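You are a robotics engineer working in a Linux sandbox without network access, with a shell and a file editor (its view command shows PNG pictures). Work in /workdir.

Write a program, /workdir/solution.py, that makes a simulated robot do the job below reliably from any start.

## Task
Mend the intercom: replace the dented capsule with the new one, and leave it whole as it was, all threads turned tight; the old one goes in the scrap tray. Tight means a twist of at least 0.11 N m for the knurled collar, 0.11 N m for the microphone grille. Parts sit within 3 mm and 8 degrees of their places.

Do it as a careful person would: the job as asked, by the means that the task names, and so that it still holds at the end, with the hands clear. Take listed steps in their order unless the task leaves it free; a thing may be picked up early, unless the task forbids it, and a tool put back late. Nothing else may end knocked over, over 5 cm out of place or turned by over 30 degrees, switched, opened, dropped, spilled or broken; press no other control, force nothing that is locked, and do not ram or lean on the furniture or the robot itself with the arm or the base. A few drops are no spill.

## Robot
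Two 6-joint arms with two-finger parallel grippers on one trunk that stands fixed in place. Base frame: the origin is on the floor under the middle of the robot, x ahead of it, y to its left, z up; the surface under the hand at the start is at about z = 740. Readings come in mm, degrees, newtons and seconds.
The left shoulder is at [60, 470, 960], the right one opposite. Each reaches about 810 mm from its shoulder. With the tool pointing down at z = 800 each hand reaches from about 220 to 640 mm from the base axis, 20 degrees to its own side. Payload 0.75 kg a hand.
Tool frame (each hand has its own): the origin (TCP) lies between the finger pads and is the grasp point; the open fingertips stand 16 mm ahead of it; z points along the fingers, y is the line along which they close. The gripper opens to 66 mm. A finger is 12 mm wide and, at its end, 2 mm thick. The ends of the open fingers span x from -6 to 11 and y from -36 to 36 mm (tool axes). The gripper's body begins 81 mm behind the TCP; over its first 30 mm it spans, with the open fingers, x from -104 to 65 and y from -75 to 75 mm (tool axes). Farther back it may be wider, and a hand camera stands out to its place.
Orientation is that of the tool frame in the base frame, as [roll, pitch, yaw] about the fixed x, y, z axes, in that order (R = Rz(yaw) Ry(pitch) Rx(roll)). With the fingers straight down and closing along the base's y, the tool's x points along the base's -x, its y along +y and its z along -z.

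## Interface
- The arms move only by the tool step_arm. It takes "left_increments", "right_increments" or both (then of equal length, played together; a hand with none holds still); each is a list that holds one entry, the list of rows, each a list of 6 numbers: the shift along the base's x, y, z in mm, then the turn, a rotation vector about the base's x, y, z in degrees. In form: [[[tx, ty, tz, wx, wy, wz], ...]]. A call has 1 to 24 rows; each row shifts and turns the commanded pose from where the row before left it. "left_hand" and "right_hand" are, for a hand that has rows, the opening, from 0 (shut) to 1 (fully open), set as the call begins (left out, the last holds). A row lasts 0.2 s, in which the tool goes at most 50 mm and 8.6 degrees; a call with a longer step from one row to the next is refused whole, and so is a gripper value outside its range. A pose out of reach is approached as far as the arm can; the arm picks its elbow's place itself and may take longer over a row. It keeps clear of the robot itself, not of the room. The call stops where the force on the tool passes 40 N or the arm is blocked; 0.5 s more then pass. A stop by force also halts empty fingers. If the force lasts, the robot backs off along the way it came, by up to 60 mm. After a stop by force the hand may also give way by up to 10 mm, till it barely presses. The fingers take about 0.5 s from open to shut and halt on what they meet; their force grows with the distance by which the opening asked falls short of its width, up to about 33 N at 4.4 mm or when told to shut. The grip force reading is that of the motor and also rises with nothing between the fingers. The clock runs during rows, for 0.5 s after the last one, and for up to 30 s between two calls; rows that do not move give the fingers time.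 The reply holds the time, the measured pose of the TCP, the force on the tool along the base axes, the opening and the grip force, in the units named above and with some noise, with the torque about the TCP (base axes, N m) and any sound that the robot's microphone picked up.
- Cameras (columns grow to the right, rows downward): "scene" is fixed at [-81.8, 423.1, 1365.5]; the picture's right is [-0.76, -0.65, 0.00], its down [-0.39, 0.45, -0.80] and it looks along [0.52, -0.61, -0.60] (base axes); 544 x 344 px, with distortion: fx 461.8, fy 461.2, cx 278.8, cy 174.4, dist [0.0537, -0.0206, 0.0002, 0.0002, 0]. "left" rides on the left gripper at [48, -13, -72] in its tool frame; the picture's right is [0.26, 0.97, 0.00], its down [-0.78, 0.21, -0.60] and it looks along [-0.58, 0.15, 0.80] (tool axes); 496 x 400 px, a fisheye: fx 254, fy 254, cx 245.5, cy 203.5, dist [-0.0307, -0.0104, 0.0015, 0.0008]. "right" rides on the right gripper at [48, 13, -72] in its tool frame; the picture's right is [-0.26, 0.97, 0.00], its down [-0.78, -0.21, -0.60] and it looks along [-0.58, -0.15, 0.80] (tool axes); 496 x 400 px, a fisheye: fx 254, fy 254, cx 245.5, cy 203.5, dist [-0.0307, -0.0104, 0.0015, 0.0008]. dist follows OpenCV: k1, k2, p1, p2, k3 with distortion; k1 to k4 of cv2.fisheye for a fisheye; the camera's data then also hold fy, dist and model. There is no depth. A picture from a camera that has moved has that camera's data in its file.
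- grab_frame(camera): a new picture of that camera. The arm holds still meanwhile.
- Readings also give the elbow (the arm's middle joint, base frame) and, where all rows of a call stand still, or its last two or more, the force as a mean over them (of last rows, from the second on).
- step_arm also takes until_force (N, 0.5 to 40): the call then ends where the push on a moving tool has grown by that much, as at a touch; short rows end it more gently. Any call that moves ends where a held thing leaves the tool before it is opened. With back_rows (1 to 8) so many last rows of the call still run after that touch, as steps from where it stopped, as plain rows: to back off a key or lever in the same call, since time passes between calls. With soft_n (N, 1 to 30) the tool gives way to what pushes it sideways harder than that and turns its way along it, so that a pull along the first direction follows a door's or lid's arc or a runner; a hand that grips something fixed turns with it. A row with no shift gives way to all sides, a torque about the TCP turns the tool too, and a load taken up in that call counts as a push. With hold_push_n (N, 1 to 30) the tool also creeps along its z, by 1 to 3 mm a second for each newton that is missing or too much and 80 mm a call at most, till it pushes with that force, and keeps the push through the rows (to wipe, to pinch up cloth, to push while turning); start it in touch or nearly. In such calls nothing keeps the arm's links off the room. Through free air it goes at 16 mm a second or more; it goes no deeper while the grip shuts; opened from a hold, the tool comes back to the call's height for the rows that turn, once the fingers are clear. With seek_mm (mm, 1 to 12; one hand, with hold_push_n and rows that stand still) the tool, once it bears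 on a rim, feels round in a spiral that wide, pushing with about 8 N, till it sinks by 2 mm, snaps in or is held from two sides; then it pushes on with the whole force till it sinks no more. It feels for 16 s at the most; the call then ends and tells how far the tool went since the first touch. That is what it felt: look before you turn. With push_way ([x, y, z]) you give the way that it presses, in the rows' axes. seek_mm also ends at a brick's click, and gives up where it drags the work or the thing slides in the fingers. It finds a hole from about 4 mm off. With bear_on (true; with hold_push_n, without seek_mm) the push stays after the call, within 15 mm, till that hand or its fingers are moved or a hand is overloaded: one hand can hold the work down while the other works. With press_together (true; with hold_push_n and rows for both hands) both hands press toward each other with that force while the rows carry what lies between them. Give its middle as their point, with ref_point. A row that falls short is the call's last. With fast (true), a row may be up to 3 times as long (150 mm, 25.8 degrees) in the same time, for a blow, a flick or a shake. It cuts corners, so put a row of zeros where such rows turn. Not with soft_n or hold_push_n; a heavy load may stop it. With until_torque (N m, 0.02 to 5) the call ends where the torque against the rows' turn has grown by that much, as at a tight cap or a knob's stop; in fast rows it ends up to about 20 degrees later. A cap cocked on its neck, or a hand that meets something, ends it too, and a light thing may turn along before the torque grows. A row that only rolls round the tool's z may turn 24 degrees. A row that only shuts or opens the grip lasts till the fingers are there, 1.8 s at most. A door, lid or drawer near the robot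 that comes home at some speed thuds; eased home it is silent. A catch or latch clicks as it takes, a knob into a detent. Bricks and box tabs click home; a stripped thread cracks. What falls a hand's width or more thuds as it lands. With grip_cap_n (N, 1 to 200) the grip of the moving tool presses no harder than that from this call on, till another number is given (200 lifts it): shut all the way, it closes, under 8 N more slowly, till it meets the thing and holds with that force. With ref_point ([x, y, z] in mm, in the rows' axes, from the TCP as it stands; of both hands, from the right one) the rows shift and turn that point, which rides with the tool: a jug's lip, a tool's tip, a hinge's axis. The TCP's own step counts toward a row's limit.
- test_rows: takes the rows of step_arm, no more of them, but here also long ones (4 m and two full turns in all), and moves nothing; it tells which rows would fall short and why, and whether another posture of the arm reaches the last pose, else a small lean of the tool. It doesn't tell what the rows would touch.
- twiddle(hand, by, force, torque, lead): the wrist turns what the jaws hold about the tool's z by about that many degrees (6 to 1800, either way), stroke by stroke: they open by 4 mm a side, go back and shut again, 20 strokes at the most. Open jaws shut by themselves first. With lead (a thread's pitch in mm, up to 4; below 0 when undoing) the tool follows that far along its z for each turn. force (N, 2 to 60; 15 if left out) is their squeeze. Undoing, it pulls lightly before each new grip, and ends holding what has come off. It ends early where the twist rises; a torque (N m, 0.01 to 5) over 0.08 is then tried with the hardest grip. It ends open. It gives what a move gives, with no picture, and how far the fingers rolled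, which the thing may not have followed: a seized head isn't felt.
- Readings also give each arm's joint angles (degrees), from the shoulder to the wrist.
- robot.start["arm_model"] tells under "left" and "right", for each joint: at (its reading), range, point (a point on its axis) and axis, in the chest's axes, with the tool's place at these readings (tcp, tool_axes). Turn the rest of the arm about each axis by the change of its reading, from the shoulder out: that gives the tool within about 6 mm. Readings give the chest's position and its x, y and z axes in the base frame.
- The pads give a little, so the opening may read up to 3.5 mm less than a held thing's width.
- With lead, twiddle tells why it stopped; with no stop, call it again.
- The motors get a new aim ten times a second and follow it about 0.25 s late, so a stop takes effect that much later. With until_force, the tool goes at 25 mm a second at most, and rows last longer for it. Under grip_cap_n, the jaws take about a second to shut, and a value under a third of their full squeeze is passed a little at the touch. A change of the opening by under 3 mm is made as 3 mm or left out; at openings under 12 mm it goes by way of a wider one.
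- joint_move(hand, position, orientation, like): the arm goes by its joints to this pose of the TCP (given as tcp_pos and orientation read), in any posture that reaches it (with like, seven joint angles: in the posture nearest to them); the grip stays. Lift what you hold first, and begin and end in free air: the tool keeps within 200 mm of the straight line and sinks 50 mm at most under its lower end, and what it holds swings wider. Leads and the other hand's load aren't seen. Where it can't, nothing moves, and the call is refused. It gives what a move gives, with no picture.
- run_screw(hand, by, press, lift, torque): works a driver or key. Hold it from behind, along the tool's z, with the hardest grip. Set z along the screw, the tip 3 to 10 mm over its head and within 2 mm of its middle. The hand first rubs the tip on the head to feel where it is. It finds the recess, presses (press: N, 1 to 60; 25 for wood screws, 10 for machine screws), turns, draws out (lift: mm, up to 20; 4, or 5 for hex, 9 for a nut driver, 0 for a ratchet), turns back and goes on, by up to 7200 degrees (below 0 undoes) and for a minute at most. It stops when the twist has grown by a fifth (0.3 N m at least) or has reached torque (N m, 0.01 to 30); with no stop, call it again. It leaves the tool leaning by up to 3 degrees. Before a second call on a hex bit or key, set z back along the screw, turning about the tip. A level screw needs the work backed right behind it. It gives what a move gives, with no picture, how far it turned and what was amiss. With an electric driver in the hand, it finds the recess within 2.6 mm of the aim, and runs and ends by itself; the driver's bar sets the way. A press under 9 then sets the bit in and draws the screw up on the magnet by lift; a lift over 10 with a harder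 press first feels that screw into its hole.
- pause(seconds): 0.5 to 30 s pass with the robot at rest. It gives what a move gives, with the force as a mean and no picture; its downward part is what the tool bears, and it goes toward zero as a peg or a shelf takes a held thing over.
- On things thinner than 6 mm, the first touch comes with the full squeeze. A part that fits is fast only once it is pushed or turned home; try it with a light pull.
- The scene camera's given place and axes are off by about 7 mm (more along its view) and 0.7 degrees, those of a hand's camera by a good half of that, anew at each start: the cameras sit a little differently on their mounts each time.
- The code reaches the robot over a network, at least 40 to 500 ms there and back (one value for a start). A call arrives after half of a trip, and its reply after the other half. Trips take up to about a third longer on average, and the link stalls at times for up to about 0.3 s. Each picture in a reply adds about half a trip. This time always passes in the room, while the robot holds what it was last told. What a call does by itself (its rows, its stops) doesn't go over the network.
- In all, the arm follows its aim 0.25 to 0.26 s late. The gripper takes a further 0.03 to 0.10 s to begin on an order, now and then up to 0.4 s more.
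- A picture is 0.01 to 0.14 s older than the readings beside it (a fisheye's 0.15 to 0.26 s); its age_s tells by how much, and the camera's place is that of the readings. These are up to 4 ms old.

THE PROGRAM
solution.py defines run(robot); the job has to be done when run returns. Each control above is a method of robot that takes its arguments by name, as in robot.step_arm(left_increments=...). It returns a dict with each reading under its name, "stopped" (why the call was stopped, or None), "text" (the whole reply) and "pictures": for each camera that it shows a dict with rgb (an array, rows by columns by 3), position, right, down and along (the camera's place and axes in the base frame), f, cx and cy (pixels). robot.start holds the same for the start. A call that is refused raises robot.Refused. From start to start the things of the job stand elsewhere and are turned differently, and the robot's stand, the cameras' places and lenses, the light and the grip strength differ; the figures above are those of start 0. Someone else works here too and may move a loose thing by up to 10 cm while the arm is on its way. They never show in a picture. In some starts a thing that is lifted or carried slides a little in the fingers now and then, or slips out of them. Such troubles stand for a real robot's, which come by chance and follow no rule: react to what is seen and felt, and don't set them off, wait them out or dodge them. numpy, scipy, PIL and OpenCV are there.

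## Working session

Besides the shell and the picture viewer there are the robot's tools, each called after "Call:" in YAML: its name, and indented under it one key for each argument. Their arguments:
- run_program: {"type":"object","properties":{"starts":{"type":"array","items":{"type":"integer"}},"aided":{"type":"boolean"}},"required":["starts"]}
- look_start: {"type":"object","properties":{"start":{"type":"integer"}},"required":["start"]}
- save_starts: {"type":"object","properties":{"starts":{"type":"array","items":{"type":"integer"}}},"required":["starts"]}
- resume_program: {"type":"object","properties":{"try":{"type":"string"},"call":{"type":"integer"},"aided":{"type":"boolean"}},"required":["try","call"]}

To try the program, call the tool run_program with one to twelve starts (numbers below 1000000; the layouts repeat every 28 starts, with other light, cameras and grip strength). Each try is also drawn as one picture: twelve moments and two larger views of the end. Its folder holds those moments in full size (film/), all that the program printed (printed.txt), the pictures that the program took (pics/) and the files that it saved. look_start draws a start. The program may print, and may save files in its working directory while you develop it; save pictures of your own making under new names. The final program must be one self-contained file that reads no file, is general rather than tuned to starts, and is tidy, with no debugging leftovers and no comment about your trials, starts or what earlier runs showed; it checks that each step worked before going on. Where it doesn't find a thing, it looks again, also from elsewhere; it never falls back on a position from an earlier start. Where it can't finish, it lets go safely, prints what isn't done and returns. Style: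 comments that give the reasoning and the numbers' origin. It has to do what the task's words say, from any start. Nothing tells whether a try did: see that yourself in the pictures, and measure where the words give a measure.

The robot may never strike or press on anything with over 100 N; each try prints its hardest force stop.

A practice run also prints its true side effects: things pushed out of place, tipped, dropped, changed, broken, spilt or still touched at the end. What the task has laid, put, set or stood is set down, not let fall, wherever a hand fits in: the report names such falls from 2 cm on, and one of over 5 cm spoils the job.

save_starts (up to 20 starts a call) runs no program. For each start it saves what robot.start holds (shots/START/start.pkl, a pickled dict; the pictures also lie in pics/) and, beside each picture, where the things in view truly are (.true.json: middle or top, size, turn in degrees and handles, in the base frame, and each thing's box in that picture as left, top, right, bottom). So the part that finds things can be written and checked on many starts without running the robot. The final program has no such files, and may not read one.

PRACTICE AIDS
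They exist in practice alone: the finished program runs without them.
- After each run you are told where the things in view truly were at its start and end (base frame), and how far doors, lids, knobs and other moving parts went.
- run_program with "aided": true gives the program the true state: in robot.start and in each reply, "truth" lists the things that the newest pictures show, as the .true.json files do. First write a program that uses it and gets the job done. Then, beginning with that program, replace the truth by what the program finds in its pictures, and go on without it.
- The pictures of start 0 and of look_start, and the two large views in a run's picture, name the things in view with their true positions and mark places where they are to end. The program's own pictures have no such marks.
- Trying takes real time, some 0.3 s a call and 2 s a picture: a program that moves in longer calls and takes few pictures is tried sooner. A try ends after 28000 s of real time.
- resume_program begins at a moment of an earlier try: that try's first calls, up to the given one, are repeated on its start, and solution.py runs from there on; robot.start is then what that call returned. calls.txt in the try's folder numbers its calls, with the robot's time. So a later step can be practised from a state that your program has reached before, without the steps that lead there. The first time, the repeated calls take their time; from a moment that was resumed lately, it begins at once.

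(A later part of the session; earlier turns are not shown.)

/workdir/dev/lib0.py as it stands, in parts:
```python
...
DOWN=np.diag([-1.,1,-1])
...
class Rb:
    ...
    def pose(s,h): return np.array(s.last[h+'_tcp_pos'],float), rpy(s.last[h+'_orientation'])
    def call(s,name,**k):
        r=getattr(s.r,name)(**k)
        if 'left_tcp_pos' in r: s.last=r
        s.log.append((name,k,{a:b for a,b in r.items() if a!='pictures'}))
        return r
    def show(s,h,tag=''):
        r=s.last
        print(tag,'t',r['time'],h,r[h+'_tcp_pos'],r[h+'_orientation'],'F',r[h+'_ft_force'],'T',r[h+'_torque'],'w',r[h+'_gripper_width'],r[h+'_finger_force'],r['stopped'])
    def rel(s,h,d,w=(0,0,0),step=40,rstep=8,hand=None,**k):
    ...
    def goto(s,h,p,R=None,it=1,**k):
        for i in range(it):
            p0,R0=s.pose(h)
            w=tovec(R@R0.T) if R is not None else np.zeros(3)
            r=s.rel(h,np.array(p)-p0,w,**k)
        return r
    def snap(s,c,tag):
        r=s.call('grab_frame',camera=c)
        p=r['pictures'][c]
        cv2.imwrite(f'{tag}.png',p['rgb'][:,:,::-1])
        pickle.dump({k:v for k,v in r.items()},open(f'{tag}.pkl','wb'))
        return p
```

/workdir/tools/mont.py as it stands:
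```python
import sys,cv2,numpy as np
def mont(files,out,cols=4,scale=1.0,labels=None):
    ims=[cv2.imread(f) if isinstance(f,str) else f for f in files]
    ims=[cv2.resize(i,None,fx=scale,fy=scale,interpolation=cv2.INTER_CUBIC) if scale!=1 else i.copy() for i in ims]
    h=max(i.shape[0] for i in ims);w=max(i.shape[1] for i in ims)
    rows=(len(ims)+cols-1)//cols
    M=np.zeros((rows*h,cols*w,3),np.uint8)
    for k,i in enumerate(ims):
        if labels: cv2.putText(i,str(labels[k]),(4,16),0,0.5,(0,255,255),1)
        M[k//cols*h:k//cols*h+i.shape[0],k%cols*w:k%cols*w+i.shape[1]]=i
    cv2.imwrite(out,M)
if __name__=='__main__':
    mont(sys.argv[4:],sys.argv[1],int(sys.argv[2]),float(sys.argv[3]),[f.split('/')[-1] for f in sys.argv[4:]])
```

View /workdir/runs/004_start0/film.png

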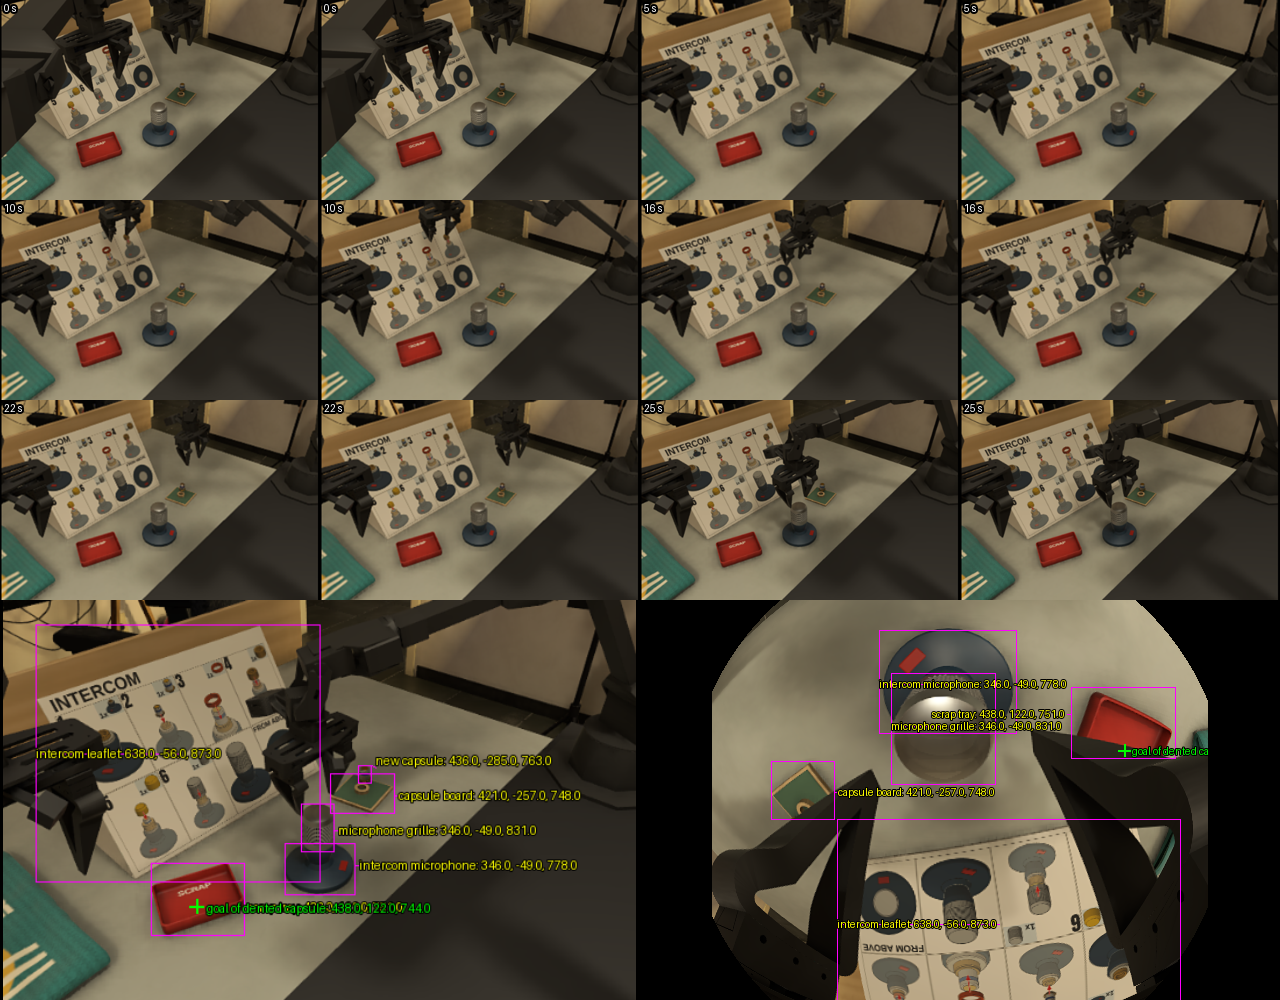

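```bash
cd /workdir; python3 -c "
import sys,cv2; sys.path.insert(0,'tools')
from mont import mont
d='runs/004_start0/'
mont([cv2.imread(d+f'leaf{i}.png')[::-1,::-1] for i in (0,1,5,6)],'pics/m1.png',2,2)
mont([cv2.imread(d+f'{i}.png') for i in ('cap0','cap1','mic0','mic1')],'pics/m2.png',2,2)
"
```

```text
(no output)
```

View /workdir/pics/m1.png

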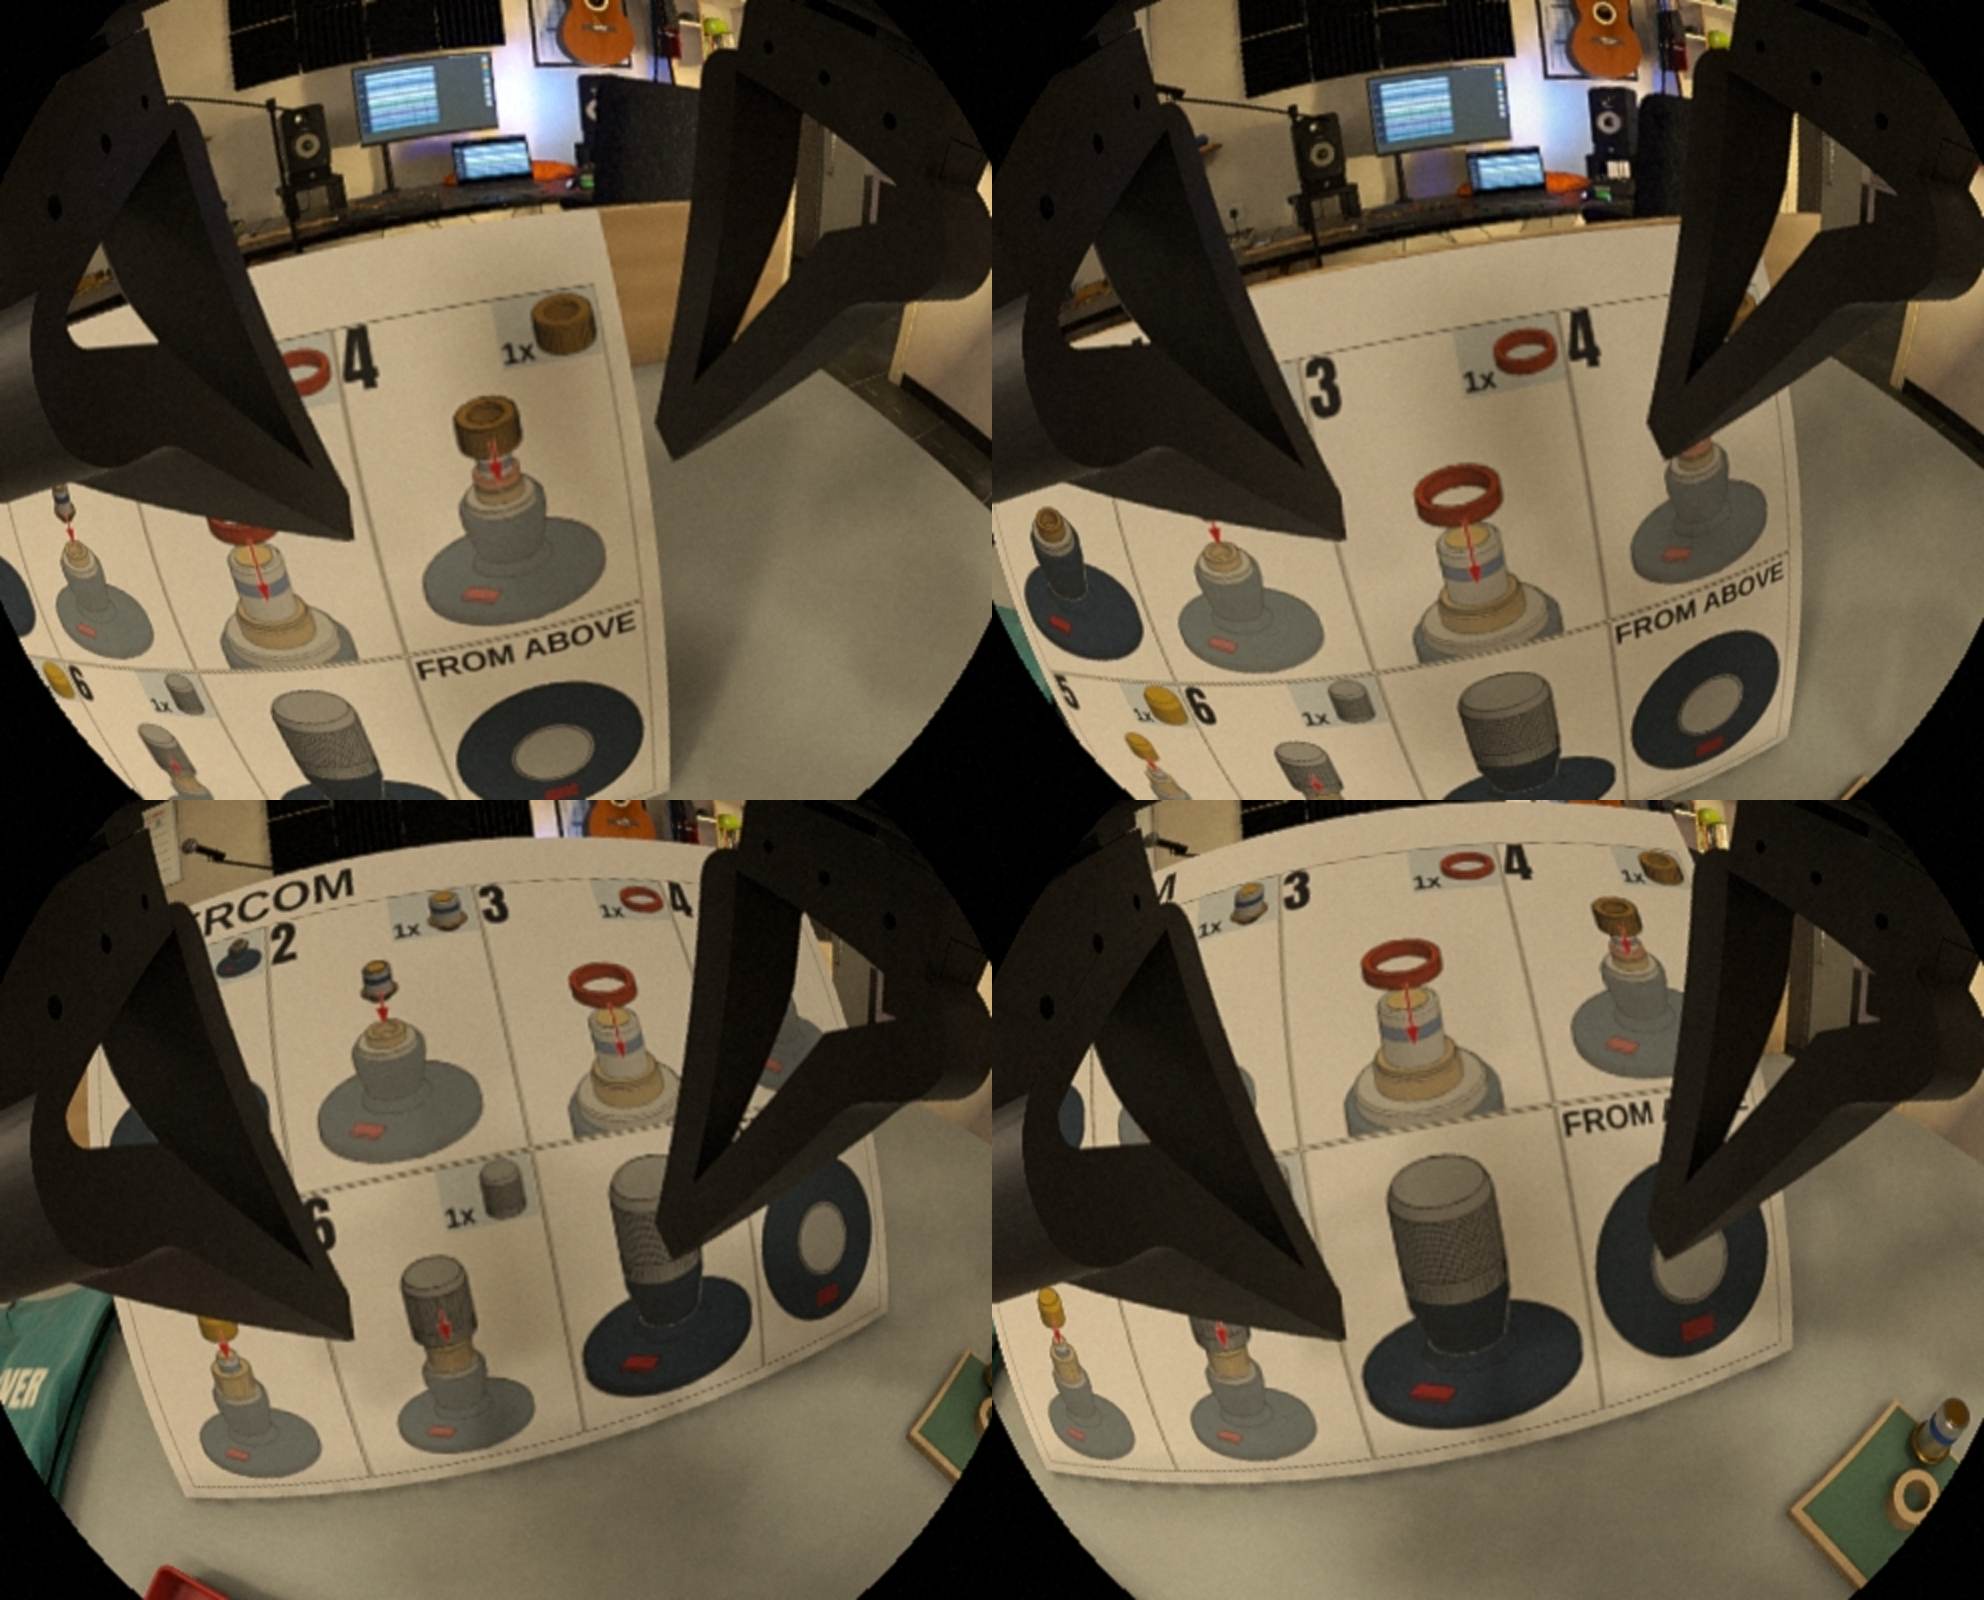

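View /workdir/pics/m2.png

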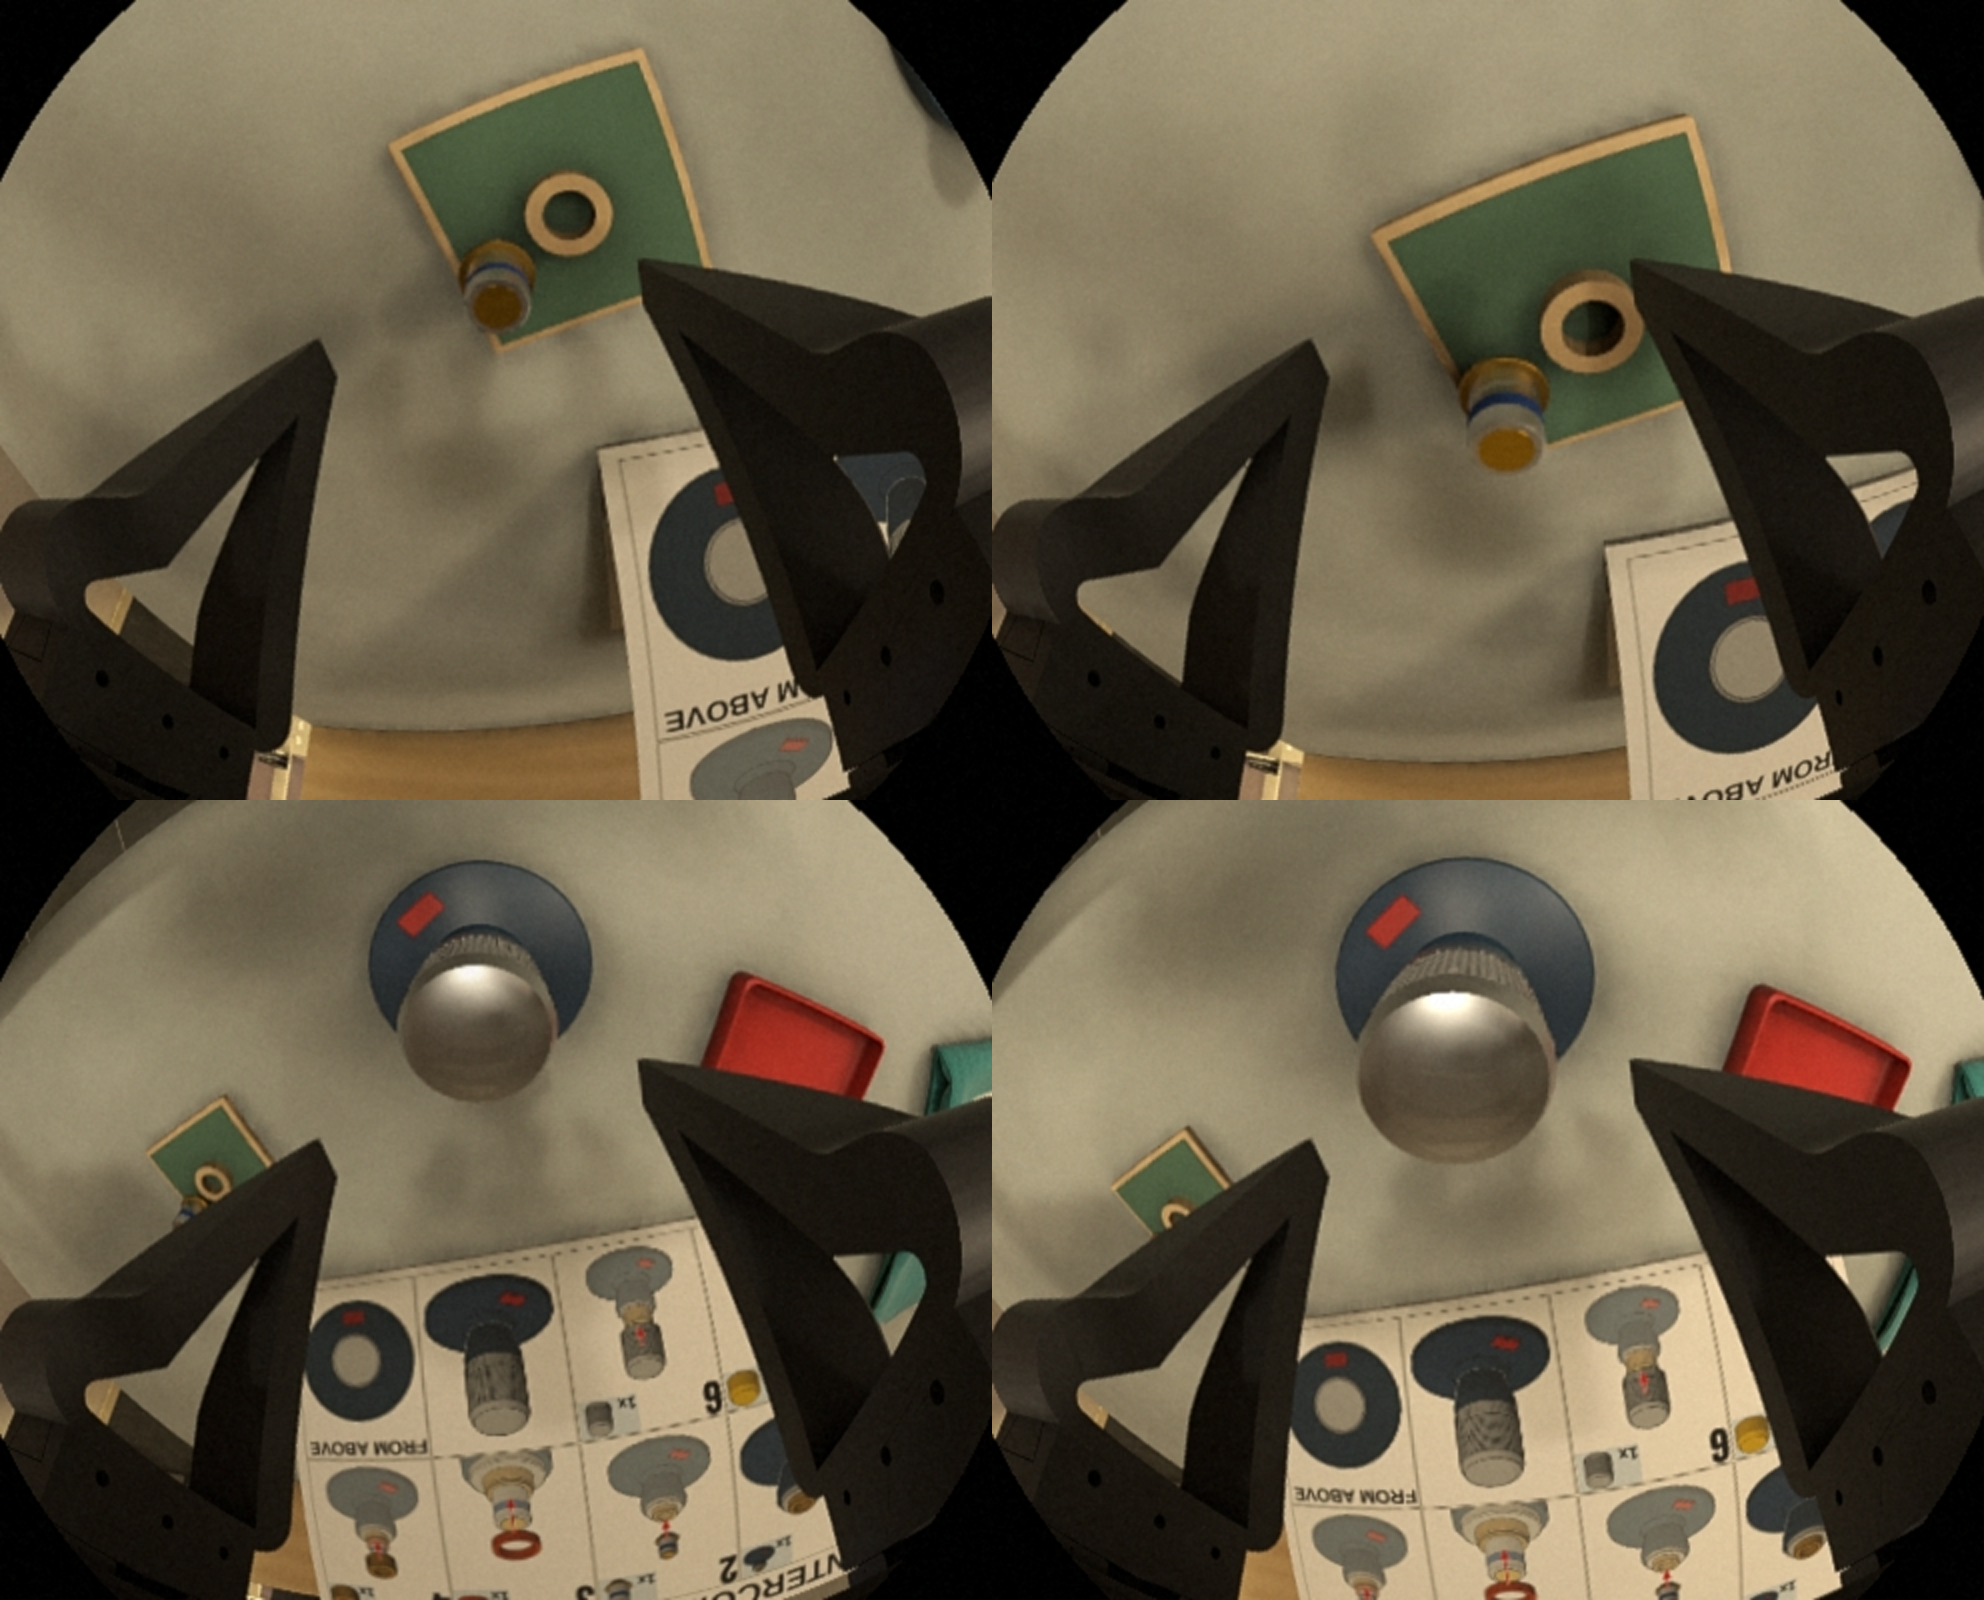

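```bash
cd /workdir
cat > tools/cam.py <<'E'
import numpy as np, cv2, pickle
from scipy.spatial.transform import Rotation as Rot
def camR(p):
    R=np.array([p['right'],p['down'],p['along']],float).T
    u,_,v=np.linalg.svd(R); return u@v
def proj_c(p,X):
    X=np.atleast_2d(X); k=p['dist']
    if p['model']=='fisheye':
        r=np.hypot(X[:,0],X[:,1])+1e-12; th=np.arctan2(r,X[:,2]); t2=th*th
        d=th*(1+t2*(k[0]+t2*(k[1]+t2*(k[2]+t2*k[3]))))
        return np.c_[p['cx']+p['f']*d*X[:,0]/r,p['cy']+p['fy']*d*X[:,1]/r]
    x=X[:,0]/X[:,2];y=X[:,1]/X[:,2];r2=x*x+y*y;g=1+r2*(k[0]+r2*(k[1]+r2*k[4]))
    return np.c_[p['cx']+p['f']*(x*g+2*k[2]*x*y+k[3]*(r2+2*x*x)),p['cy']+p['fy']*(y*g+k[2]*(r2+2*y*y)+2*k[3]*x*y)]
def proj(p,X,R=None,t=None):
    R=camR(p) if R is None else R; t=p['position'] if t is None else t
    return proj_c(p,(np.atleast_2d(X)-t)@R)
def ray_c(p,uv):
    uv=np.atleast_2d(uv).astype(float); k=p['dist']
    x=(uv[:,0]-p['cx'])/p['f'];y=(uv[:,1]-p['cy'])/p['fy'];d=np.hypot(x,y)+1e-12
    if p['model']=='fisheye':
        th=d.copy()
        for i in range(12):
            t2=th*th; th=d/(1+t2*(k[0]+t2*(k[1]+t2*(k[2]+t2*k[3]))))
        return np.c_[np.sin(th)*x/d,np.sin(th)*y/d,np.cos(th)]
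    r=d.copy()
    for i in range(12):
        r2=r*r; r=d/(1+r2*(k[0]+r2*(k[1]+r2*k[4])))
    v=np.c_[x*r/d,y*r/d,np.ones(len(r))]; return v/np.linalg.norm(v,axis=1)[:,None]
def circ(c,r,z,n=90):
    a=np.linspace(0,2*np.pi,n,endpoint=False); return np.c_[c[0]+r*np.cos(a),c[1]+r*np.sin(a),np.full(n,z)]
def load(f,c=None):
    d=pickle.load(open(f,'rb')); ps=d['pictures']; return d,ps[c or list(ps)[0]]
def draw(im,uv,s=1,col=(0,255,0)):
    for u in uv: cv2.circle(im,(int((u[0]+.5)*s),int((u[1]+.5)*s)),1,col,-1)
E
python3 -c "
import sys; sys.path.insert(0,'tools')
from cam import *; from mont import mont
ims=[]
for f in ['runs/004_start0/mic0.pkl','runs/004_start0/mic1.pkl']:
    d,p=load(f); im=cv2.resize(p['rgb'][:,:,::-1].copy(),None,fx=1.5,fy=1.5)
    for r,z in ((56,744),(24,802),(24,852)): draw(im,proj(p,circ((346,-49),r,z)),1.5)
    R=Rot.from_euler('xyz',d['right_orientation'],degrees=True).as_matrix()
    print((p['position']-d['right_tcp_pos'])@R, R.T@camR(p))
    draw(im,proj(p,np.array([[x,y,16] for x in (-6,0,6) for y in (-33,33)])@R.T+d['right_tcp_pos']),1.5,(0,0,255))
    ims.append(im)
print(d['truth'])
mont(ims,'pics/m1.png',2)
"
```

```text
Traceback (most recent call last):
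  File "<string>", line 8, in <module>
    R=Rot.from_euler('xyz',d['right_orientation'],degrees=True).as_matrix()
                           ~^^^^^^^^^^^^^^^^^^^^^
KeyError: 'right_orientation'
```

View /workdir/pics/m1.png

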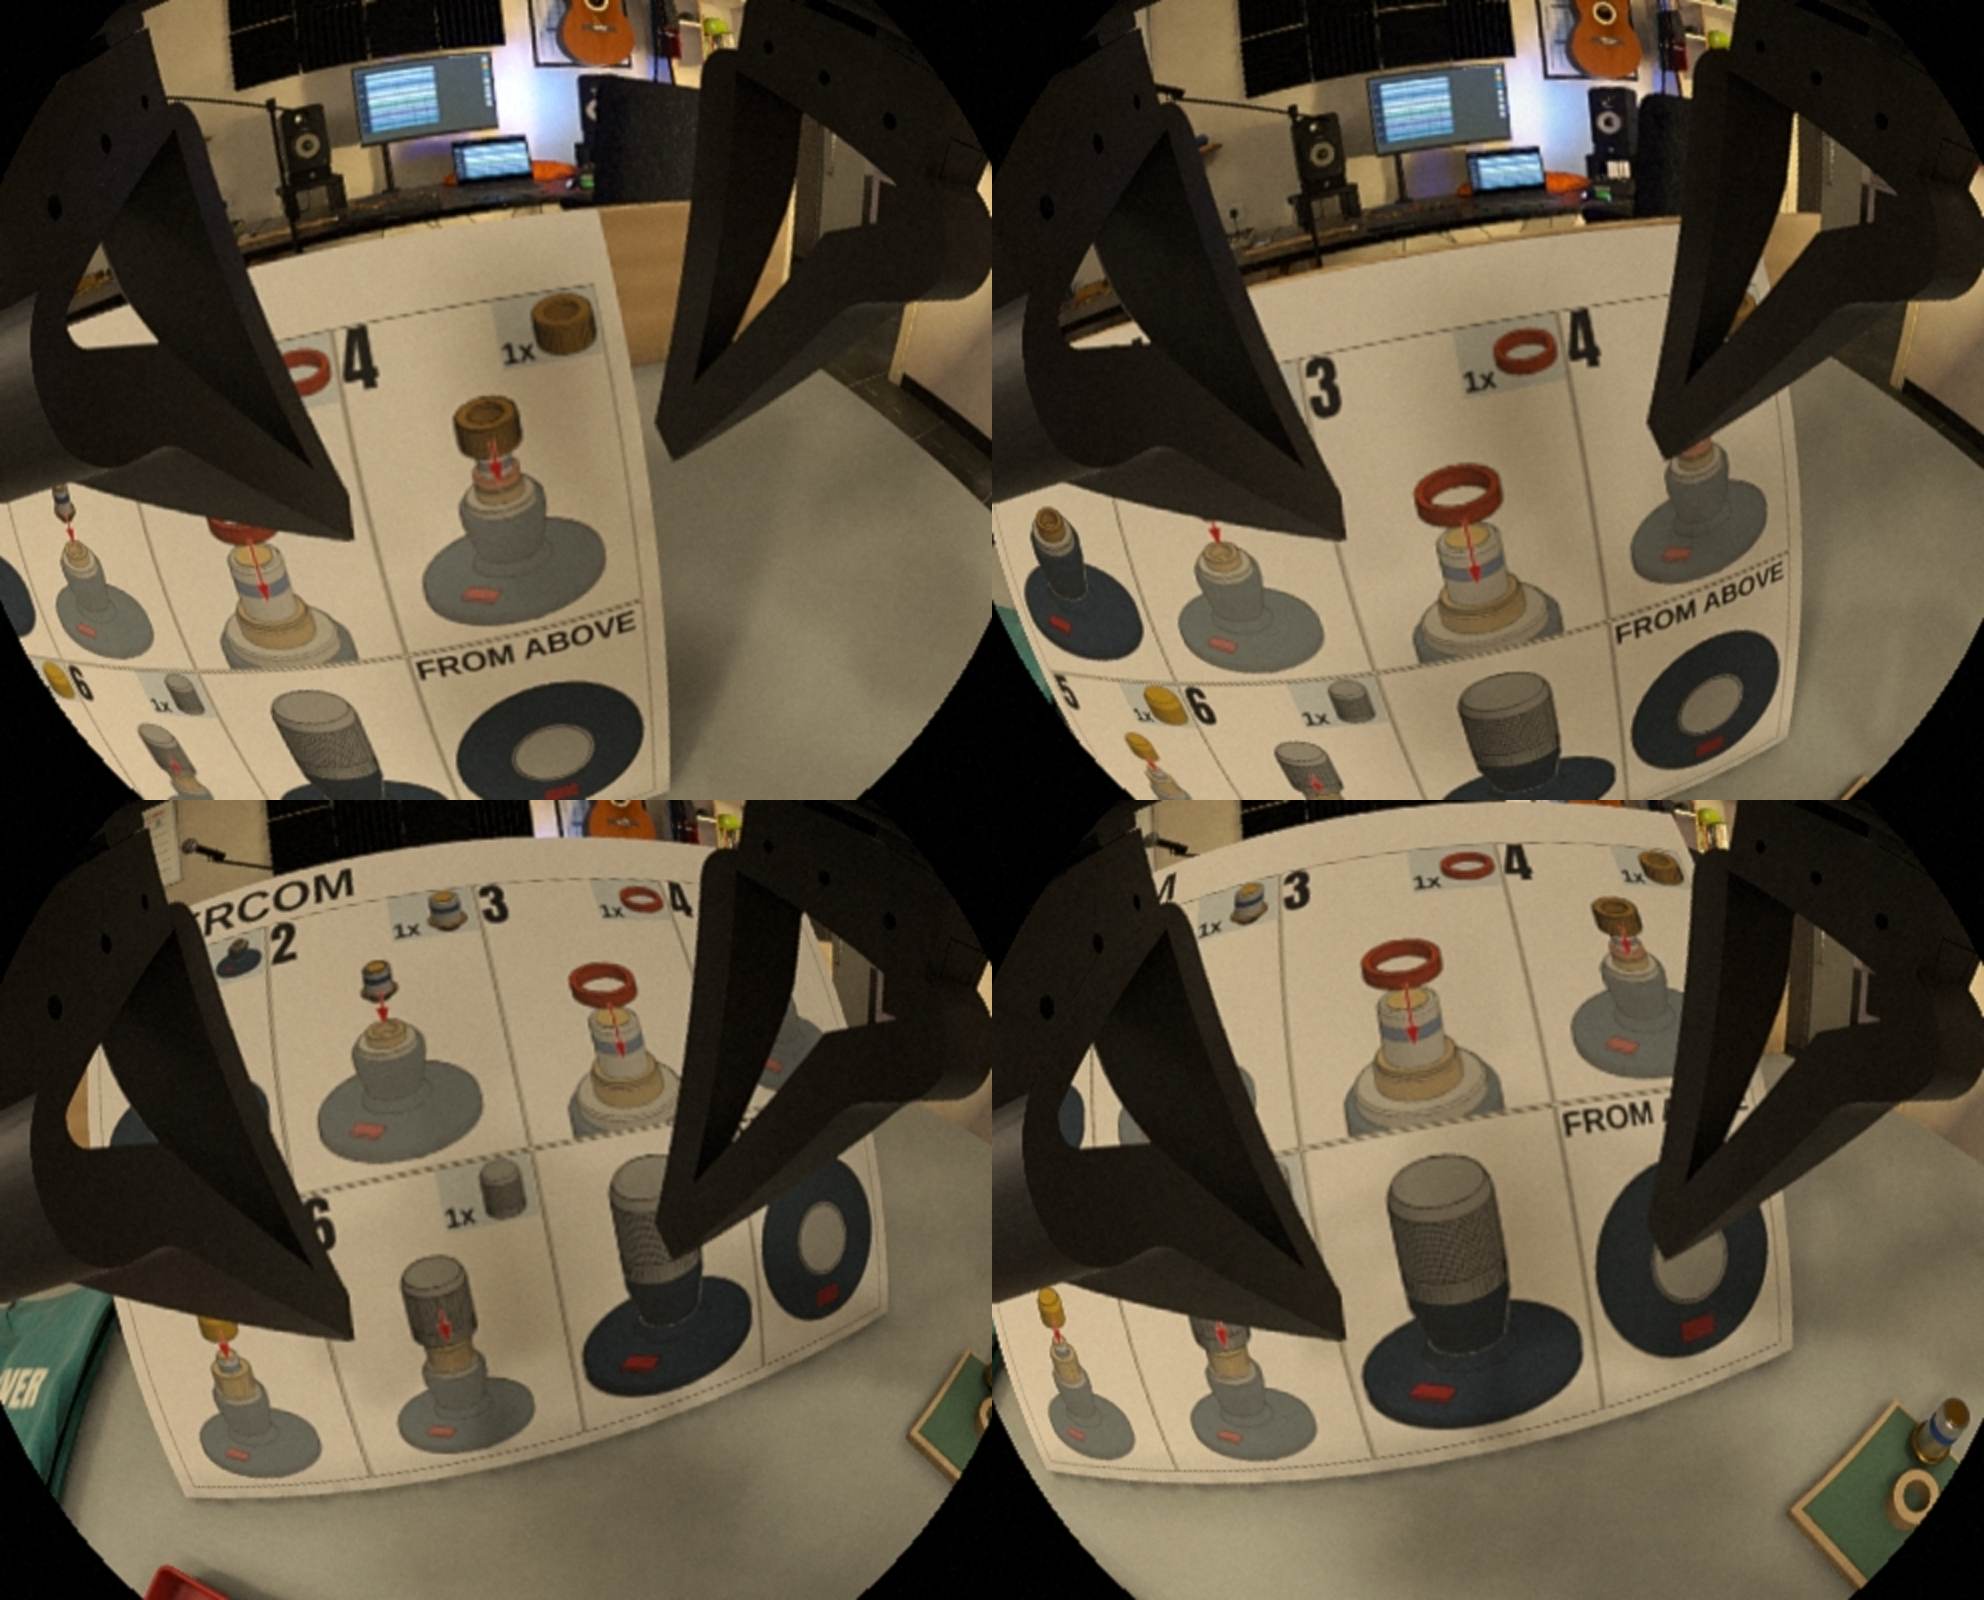

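```bash
cd /workdir; rm -f pics/m1.png; python3 -c "
import sys; sys.path.insert(0,'tools')
from cam import *; from mont import mont
ims=[]
for f,tp,o in [('runs/004_start0/mic0.pkl',[346.0, -48.9, 928.2],[179.8, 1.0, -179.4]),('runs/004_start0/mic1.pkl',[348.8, -47.5, 890.1],[179.8, 0.8, 179.7])]:
    d,p=load(f); im=cv2.resize(p['rgb'][:,:,::-1].copy(),None,fx=1.5,fy=1.5)
    for r,z in ((56,744),(24,802),(24,852)): draw(im,proj(p,circ((346,-49),r,z)),1.5)
    R=Rot.from_euler('xyz',o,degrees=True).as_matrix()
    print((p['position']-tp)@R, R.T@camR(p))
    draw(im,proj(p,np.array([[x,y,16] for x in (-6,0,6) for y in (-33,33)])@R.T+tp),1.5,(0,0,255))
    ims.append(im)
print({k:v for k,v in d.items() if k!='pictures'})
mont(ims,'pics/m1.png',2)
"
```

```text
[ 47.81701886  13.3655776  -71.89926316] [[-0.25787709 -0.77524405 -0.57662473]
 [ 0.96617638 -0.20591771 -0.1552453 ]
 [ 0.00161575 -0.5971554   0.80212394]]
[ 48.36620347  13.09322344 -72.03705895] [[-0.25527332 -0.77562793 -0.5772667 ]
 [ 0.96686829 -0.20409249 -0.15333613]
 [ 0.00111599 -0.59728349  0.80202942]]
{'stopped': None, 'text': 'taken', 'taken': '', 'truth': [{'name': 'intercom microphone', 'centre': [346.0, -49.0, 778.0], 'size': [112.0, 112.0, 76.0], 'yaw': -62.0, 'tilt': 0, 'foot_top_z': [740.0, 816.0]}, {'name': 'new capsule', 'centre': [436.0, -285.0, 763.0], 'size': [26.0, 26.0, 31.0], 'yaw': -135.0, 'tilt': 0, 'foot_top_z': [748.0, 779.0]}, {'name': 'microphone grille', 'centre': [346.0, -49.0, 831.0], 'size': [48.0, 48.0, 57.0], 'yaw': -62.0, 'tilt': 0, 'foot_top_z': [802.0, 859.0]}, {'name': 'scrap tray', 'top': [438.0, 122.0, 744.0], 'size': [110.0, 80.0], 'yaw': -115.0}, {'name': 'scrap tray', 'centre': [438.0, 122.0, 751.0], 'size': [120.0, 90.0, 22.0], 'yaw': -115.0, 'tilt': 0, 'foot_top_z':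 [740.0, 762.0]}, {'name': 'capsule board', 'centre': [421.0, -257.0, 748.0], 'size': [90.0, 90.0, 16.0], 'yaw': -81.0, 'tilt': 0, 'foot_top_z': [740.0, 756.0]}, {'name': 'intercom leaflet', 'centre': [638.0, -56.0, 873.0], 'size': [420.0, 193.0, 265.0], 'yaw': -92.0, 'tilt': 0, 'foot_top_z': [740.0, 1005.0]}]}
```

View /workdir/pics/m1.png

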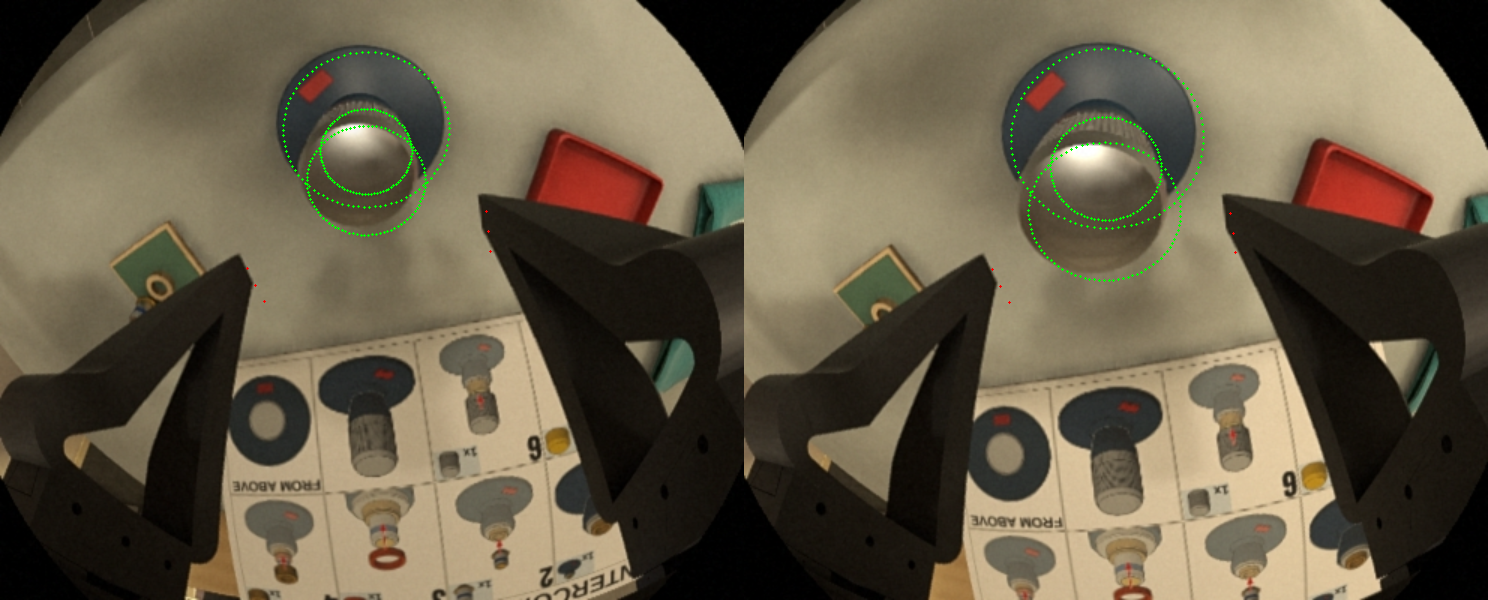

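```bash
cd /workdir; cat >> dev/lib0.py <<'E'
    def truth(s,c='scene'):
        r=s.call('grab_frame',camera=c)
        for t in r.get('truth',[]):
            if 'centre' in t and t['name'] not in('intercom leaflet','scrap tray','t-shirt','capsule board'): print('    ',t['name'],t['centre'],t.get('size'),'yaw',t.get('yaw'),'tilt',t.get('tilt'),t.get('foot_top_z'))
    def extra(s,r):
        print('   >>',' | '.join(l for l in r['text'].split('\n') if not l.startswith(('left_','right_','chest','time'))))
E
sed -i "s/pickle.dump({k:v for k,v in r.items()},/pickle.dump({**s.last,**r},/" dev/lib0.py
cat > dev/e2.py <<'E'
def run(robot):
    b=Rb(robot)
    h='right'
    b.rel('left',[-40,200,0])
    b.goto(h,[345,-53,900],DOWN,it=2); b.show(h)
    b.goto(h,[345,-53,842],DOWN,it=3); b.show(h)
    b.snap(h,'g0')
    r=b.rel(h,[0,0,0],hand=0); b.show(h,'shut'); b.extra(r)
    b.snap(h,'g1'); b.truth()
    r=b.call('twiddle',hand=h,by=-90,force=30,lead=-2); b.show(h,'tw'); b.extra(r)
    b.snap(h,'g2'); b.truth()
    r=b.call('twiddle',hand=h,by=-360,force=30,lead=-2); b.show(h,'tw'); b.extra(r)
    b.snap(h,'g3'); b.truth()
    r=b.call('twiddle',hand=h,by=-360,force=30,lead=-2); b.show(h,'tw'); b.extra(r)
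    b.snap(h,'g4'); b.truth()
E
cat dev/lib0.py dev/e2.py > solution.py
```

```text
(no output)
```

Call:
run_program:
  starts: [0]
  aided: true

```text
start 0: the program ran to its end; ended at 152 s after 19 calls; force stops 0; side effects: none; picture: runs/005_start0/film.png
truly, at the start (base frame, mm): intercom microphone middle [346.0, -49.0, 778.0], turned -62.0 degrees; new capsule middle [436.0, -285.0, 763.0], turned -135.0 degrees; microphone grille middle [346.0, -49.0, 831.0], turned -62.0 degrees; scrap tray top [438.0, 122.0, 744.0], turned -115.0 degrees; capsule board middle [421.0, -257.0, 748.0], turned -81.0 degrees; scrap tray middle [438.0, 122.0, 751.0], turned -115.0 degrees; intercom leaflet middle [638.0, -56.0, 873.0], turned -92.0 degrees
truly, at the end (base frame, mm): intercom microphone middle [355.0, -50.0, 778.0], turned -50.0 degrees; new capsule middle [436.0, -285.0, 763.0], turned -135.0 degrees; microphone grille middle [355.0, -50.0, 833.0], turned -6.0 degrees; scrap tray top [438.0, 122.0, 744.0], turned -115.0 degrees; scrap tray middle [438.0, 122.0, 751.0], turned -115.0 degrees; capsule board middle [421.0, -257.0, 748.0], turned -81.0 degrees; intercom leaflet middle [638.0, -56.0, 873.0], turned -92.0 degrees
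 t 4.2 right [346.6, -51.0, 900.8] [179.8, 0.4, -180.0] F [-4.7, -7.0, -0.9] T [0.15, -0.11, 0.04] w 66.0 0.0 None
 t 6.9 right [344.2, -53.9, 839.1] [-180.0, -0.1, 180.0] F [0.7, -0.2, 0.2] T [0.06, 0.02, -0.03] w 66.0 0.0 None
shut t 8.6 right [343.8, -52.6, 839.2] [-180.0, 0.1, -179.8] F [0.0, -0.1, 0.0] T [0.1, -0.14, 0.02] w 47.5 32.9 None
   >> right joints allow a turn about the tool's z of: [120.0, -230.0]
     intercom microphone [346.0, -49.0, 778.0] [112.0, 112.0, 76.0] yaw -61.0 tilt 0 [740.0, 816.0]
     new capsule [436.0, -285.0, 763.0] [26.0, 26.0, 31.0] yaw -135.0 tilt 0 [748.0, 779.0]
     microphone grille [346.0, -49.0, 831.0] [48.0, 48.0, 57.0] yaw -61.0 tilt 0 [802.0, 859.0]
tw t 24.6 right [347.6, -54.8, 839.6] [179.4, -0.3, -89.5] F [-4.2, -5.9, 0.3] T [0.0, -0.03, 0.0] w 66.0 0.1 None
   >> fingers rolled: -90.0 | strokes: 3
     intercom microphone [347.0, -49.0, 778.0] [112.0, 112.0, 76.0] yaw -58.0 tilt 0 [740.0, 816.0]
     new capsule [436.0, -285.0, 763.0] [26.0, 26.0, 31.0] yaw -135.0 tilt 0 [748.0, 779.0]
     microphone grille [347.0, -49.0, 831.0] [48.0, 48.0, 57.0] yaw 29.0 tilt 0 [802.0, 859.0]
tw t 82.8 right [344.8, -51.8, 835.0] [179.1, 0.3, -27.6] F [-2.4, -2.6, -1.0] T [0.05, -0.09, 0.01] w 66.0 0.1 None
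   >> fingers rolled: -360.0 | strokes: 4
     intercom microphone [347.0, -49.0, 778.0] [112.0, 112.0, 76.0] yaw -58.0 tilt 0 [740.0, 816.0]
     new capsule [436.0, -285.0, 763.0] [26.0, 26.0, 31.0] yaw -135.0 tilt 0 [748.0, 779.0]
     microphone grille [347.0, -49.0, 832.0] [48.0, 48.0, 57.0] yaw 29.0 tilt 0 [803.0, 860.0]
tw t 151.8 right [356.5, -52.0, 832.5] [178.3, 0.6, 29.7] F [-1.7, -3.6, 0.4] T [0.13, -0.13, 0.06] w 65.8 0.1 None
   >> fingers rolled: -327.0 | strokes: 4
     intercom microphone [355.0, -50.0, 778.0] [112.0, 112.0, 76.0] yaw -50.0 tilt 0 [740.0, 816.0]
     new capsule [436.0, -285.0, 763.0] [26.0, 26.0, 31.0] yaw -135.0 tilt 0 [748.0, 779.0]
     microphone grille [355.0, -50.0, 833.0] [48.0, 48.0, 57.0] yaw -6.0 tilt 0 [804.0, 861.0]
```

```bash
cd /workdir; cat >> dev/lib0.py <<'E'
    def roll(s,h,deg,dz=0,step=20,**k):
        p,R=s.pose(h); n=int(np.ceil(abs(deg)/step))
        row=[0,0,dz/n]+[float(x) for x in R[:,2]*deg/n]
        return s.call('step_arm',**{h+'_increments':[[row]*n]},**k)
    def grip(s,h,o,**k):
        return s.call('step_arm',**{h+'_increments':[[[0]*6]],h+'_hand':o},**k)
    def j6(s,h): return s.last[h+'_joint angles'][6]
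E
cat > dev/e3.py <<'E'
def run(robot):
    b=Rb(robot)
    h='right'
    b.show(h); print(b.j6(h))
    for i in range(5):
        b.grip(h,1); b.show(h,'open')
        b.roll(h,160-b.j6(h)); b.show(h,'back'); print(b.j6(h))
        b.grip(h,0); b.show(h,'shut')
        b.roll(h,-300,dz=0.8); b.show(h,'turn'); b.extra(b.last); print(b.j6(h))
        b.truth()
        b.snap(h,f'g{i}')
E
cat dev/lib0.py dev/e3.py > solution.py; cat runs/005_start0/calls.txt | head -12
```

```text
1 1.8 s step_arm
2 3.4 s step_arm
3 4.2 s step_arm
4 5.3 s step_arm
5 6.1 s step_arm
6 6.9 s step_arm
7 7.0 s grab_frame
8 8.6 s step_arm
9 8.8 s grab_frame
10 8.9 s grab_frame
11 24.6 s twiddle
12 24.7 s grab_frame
```

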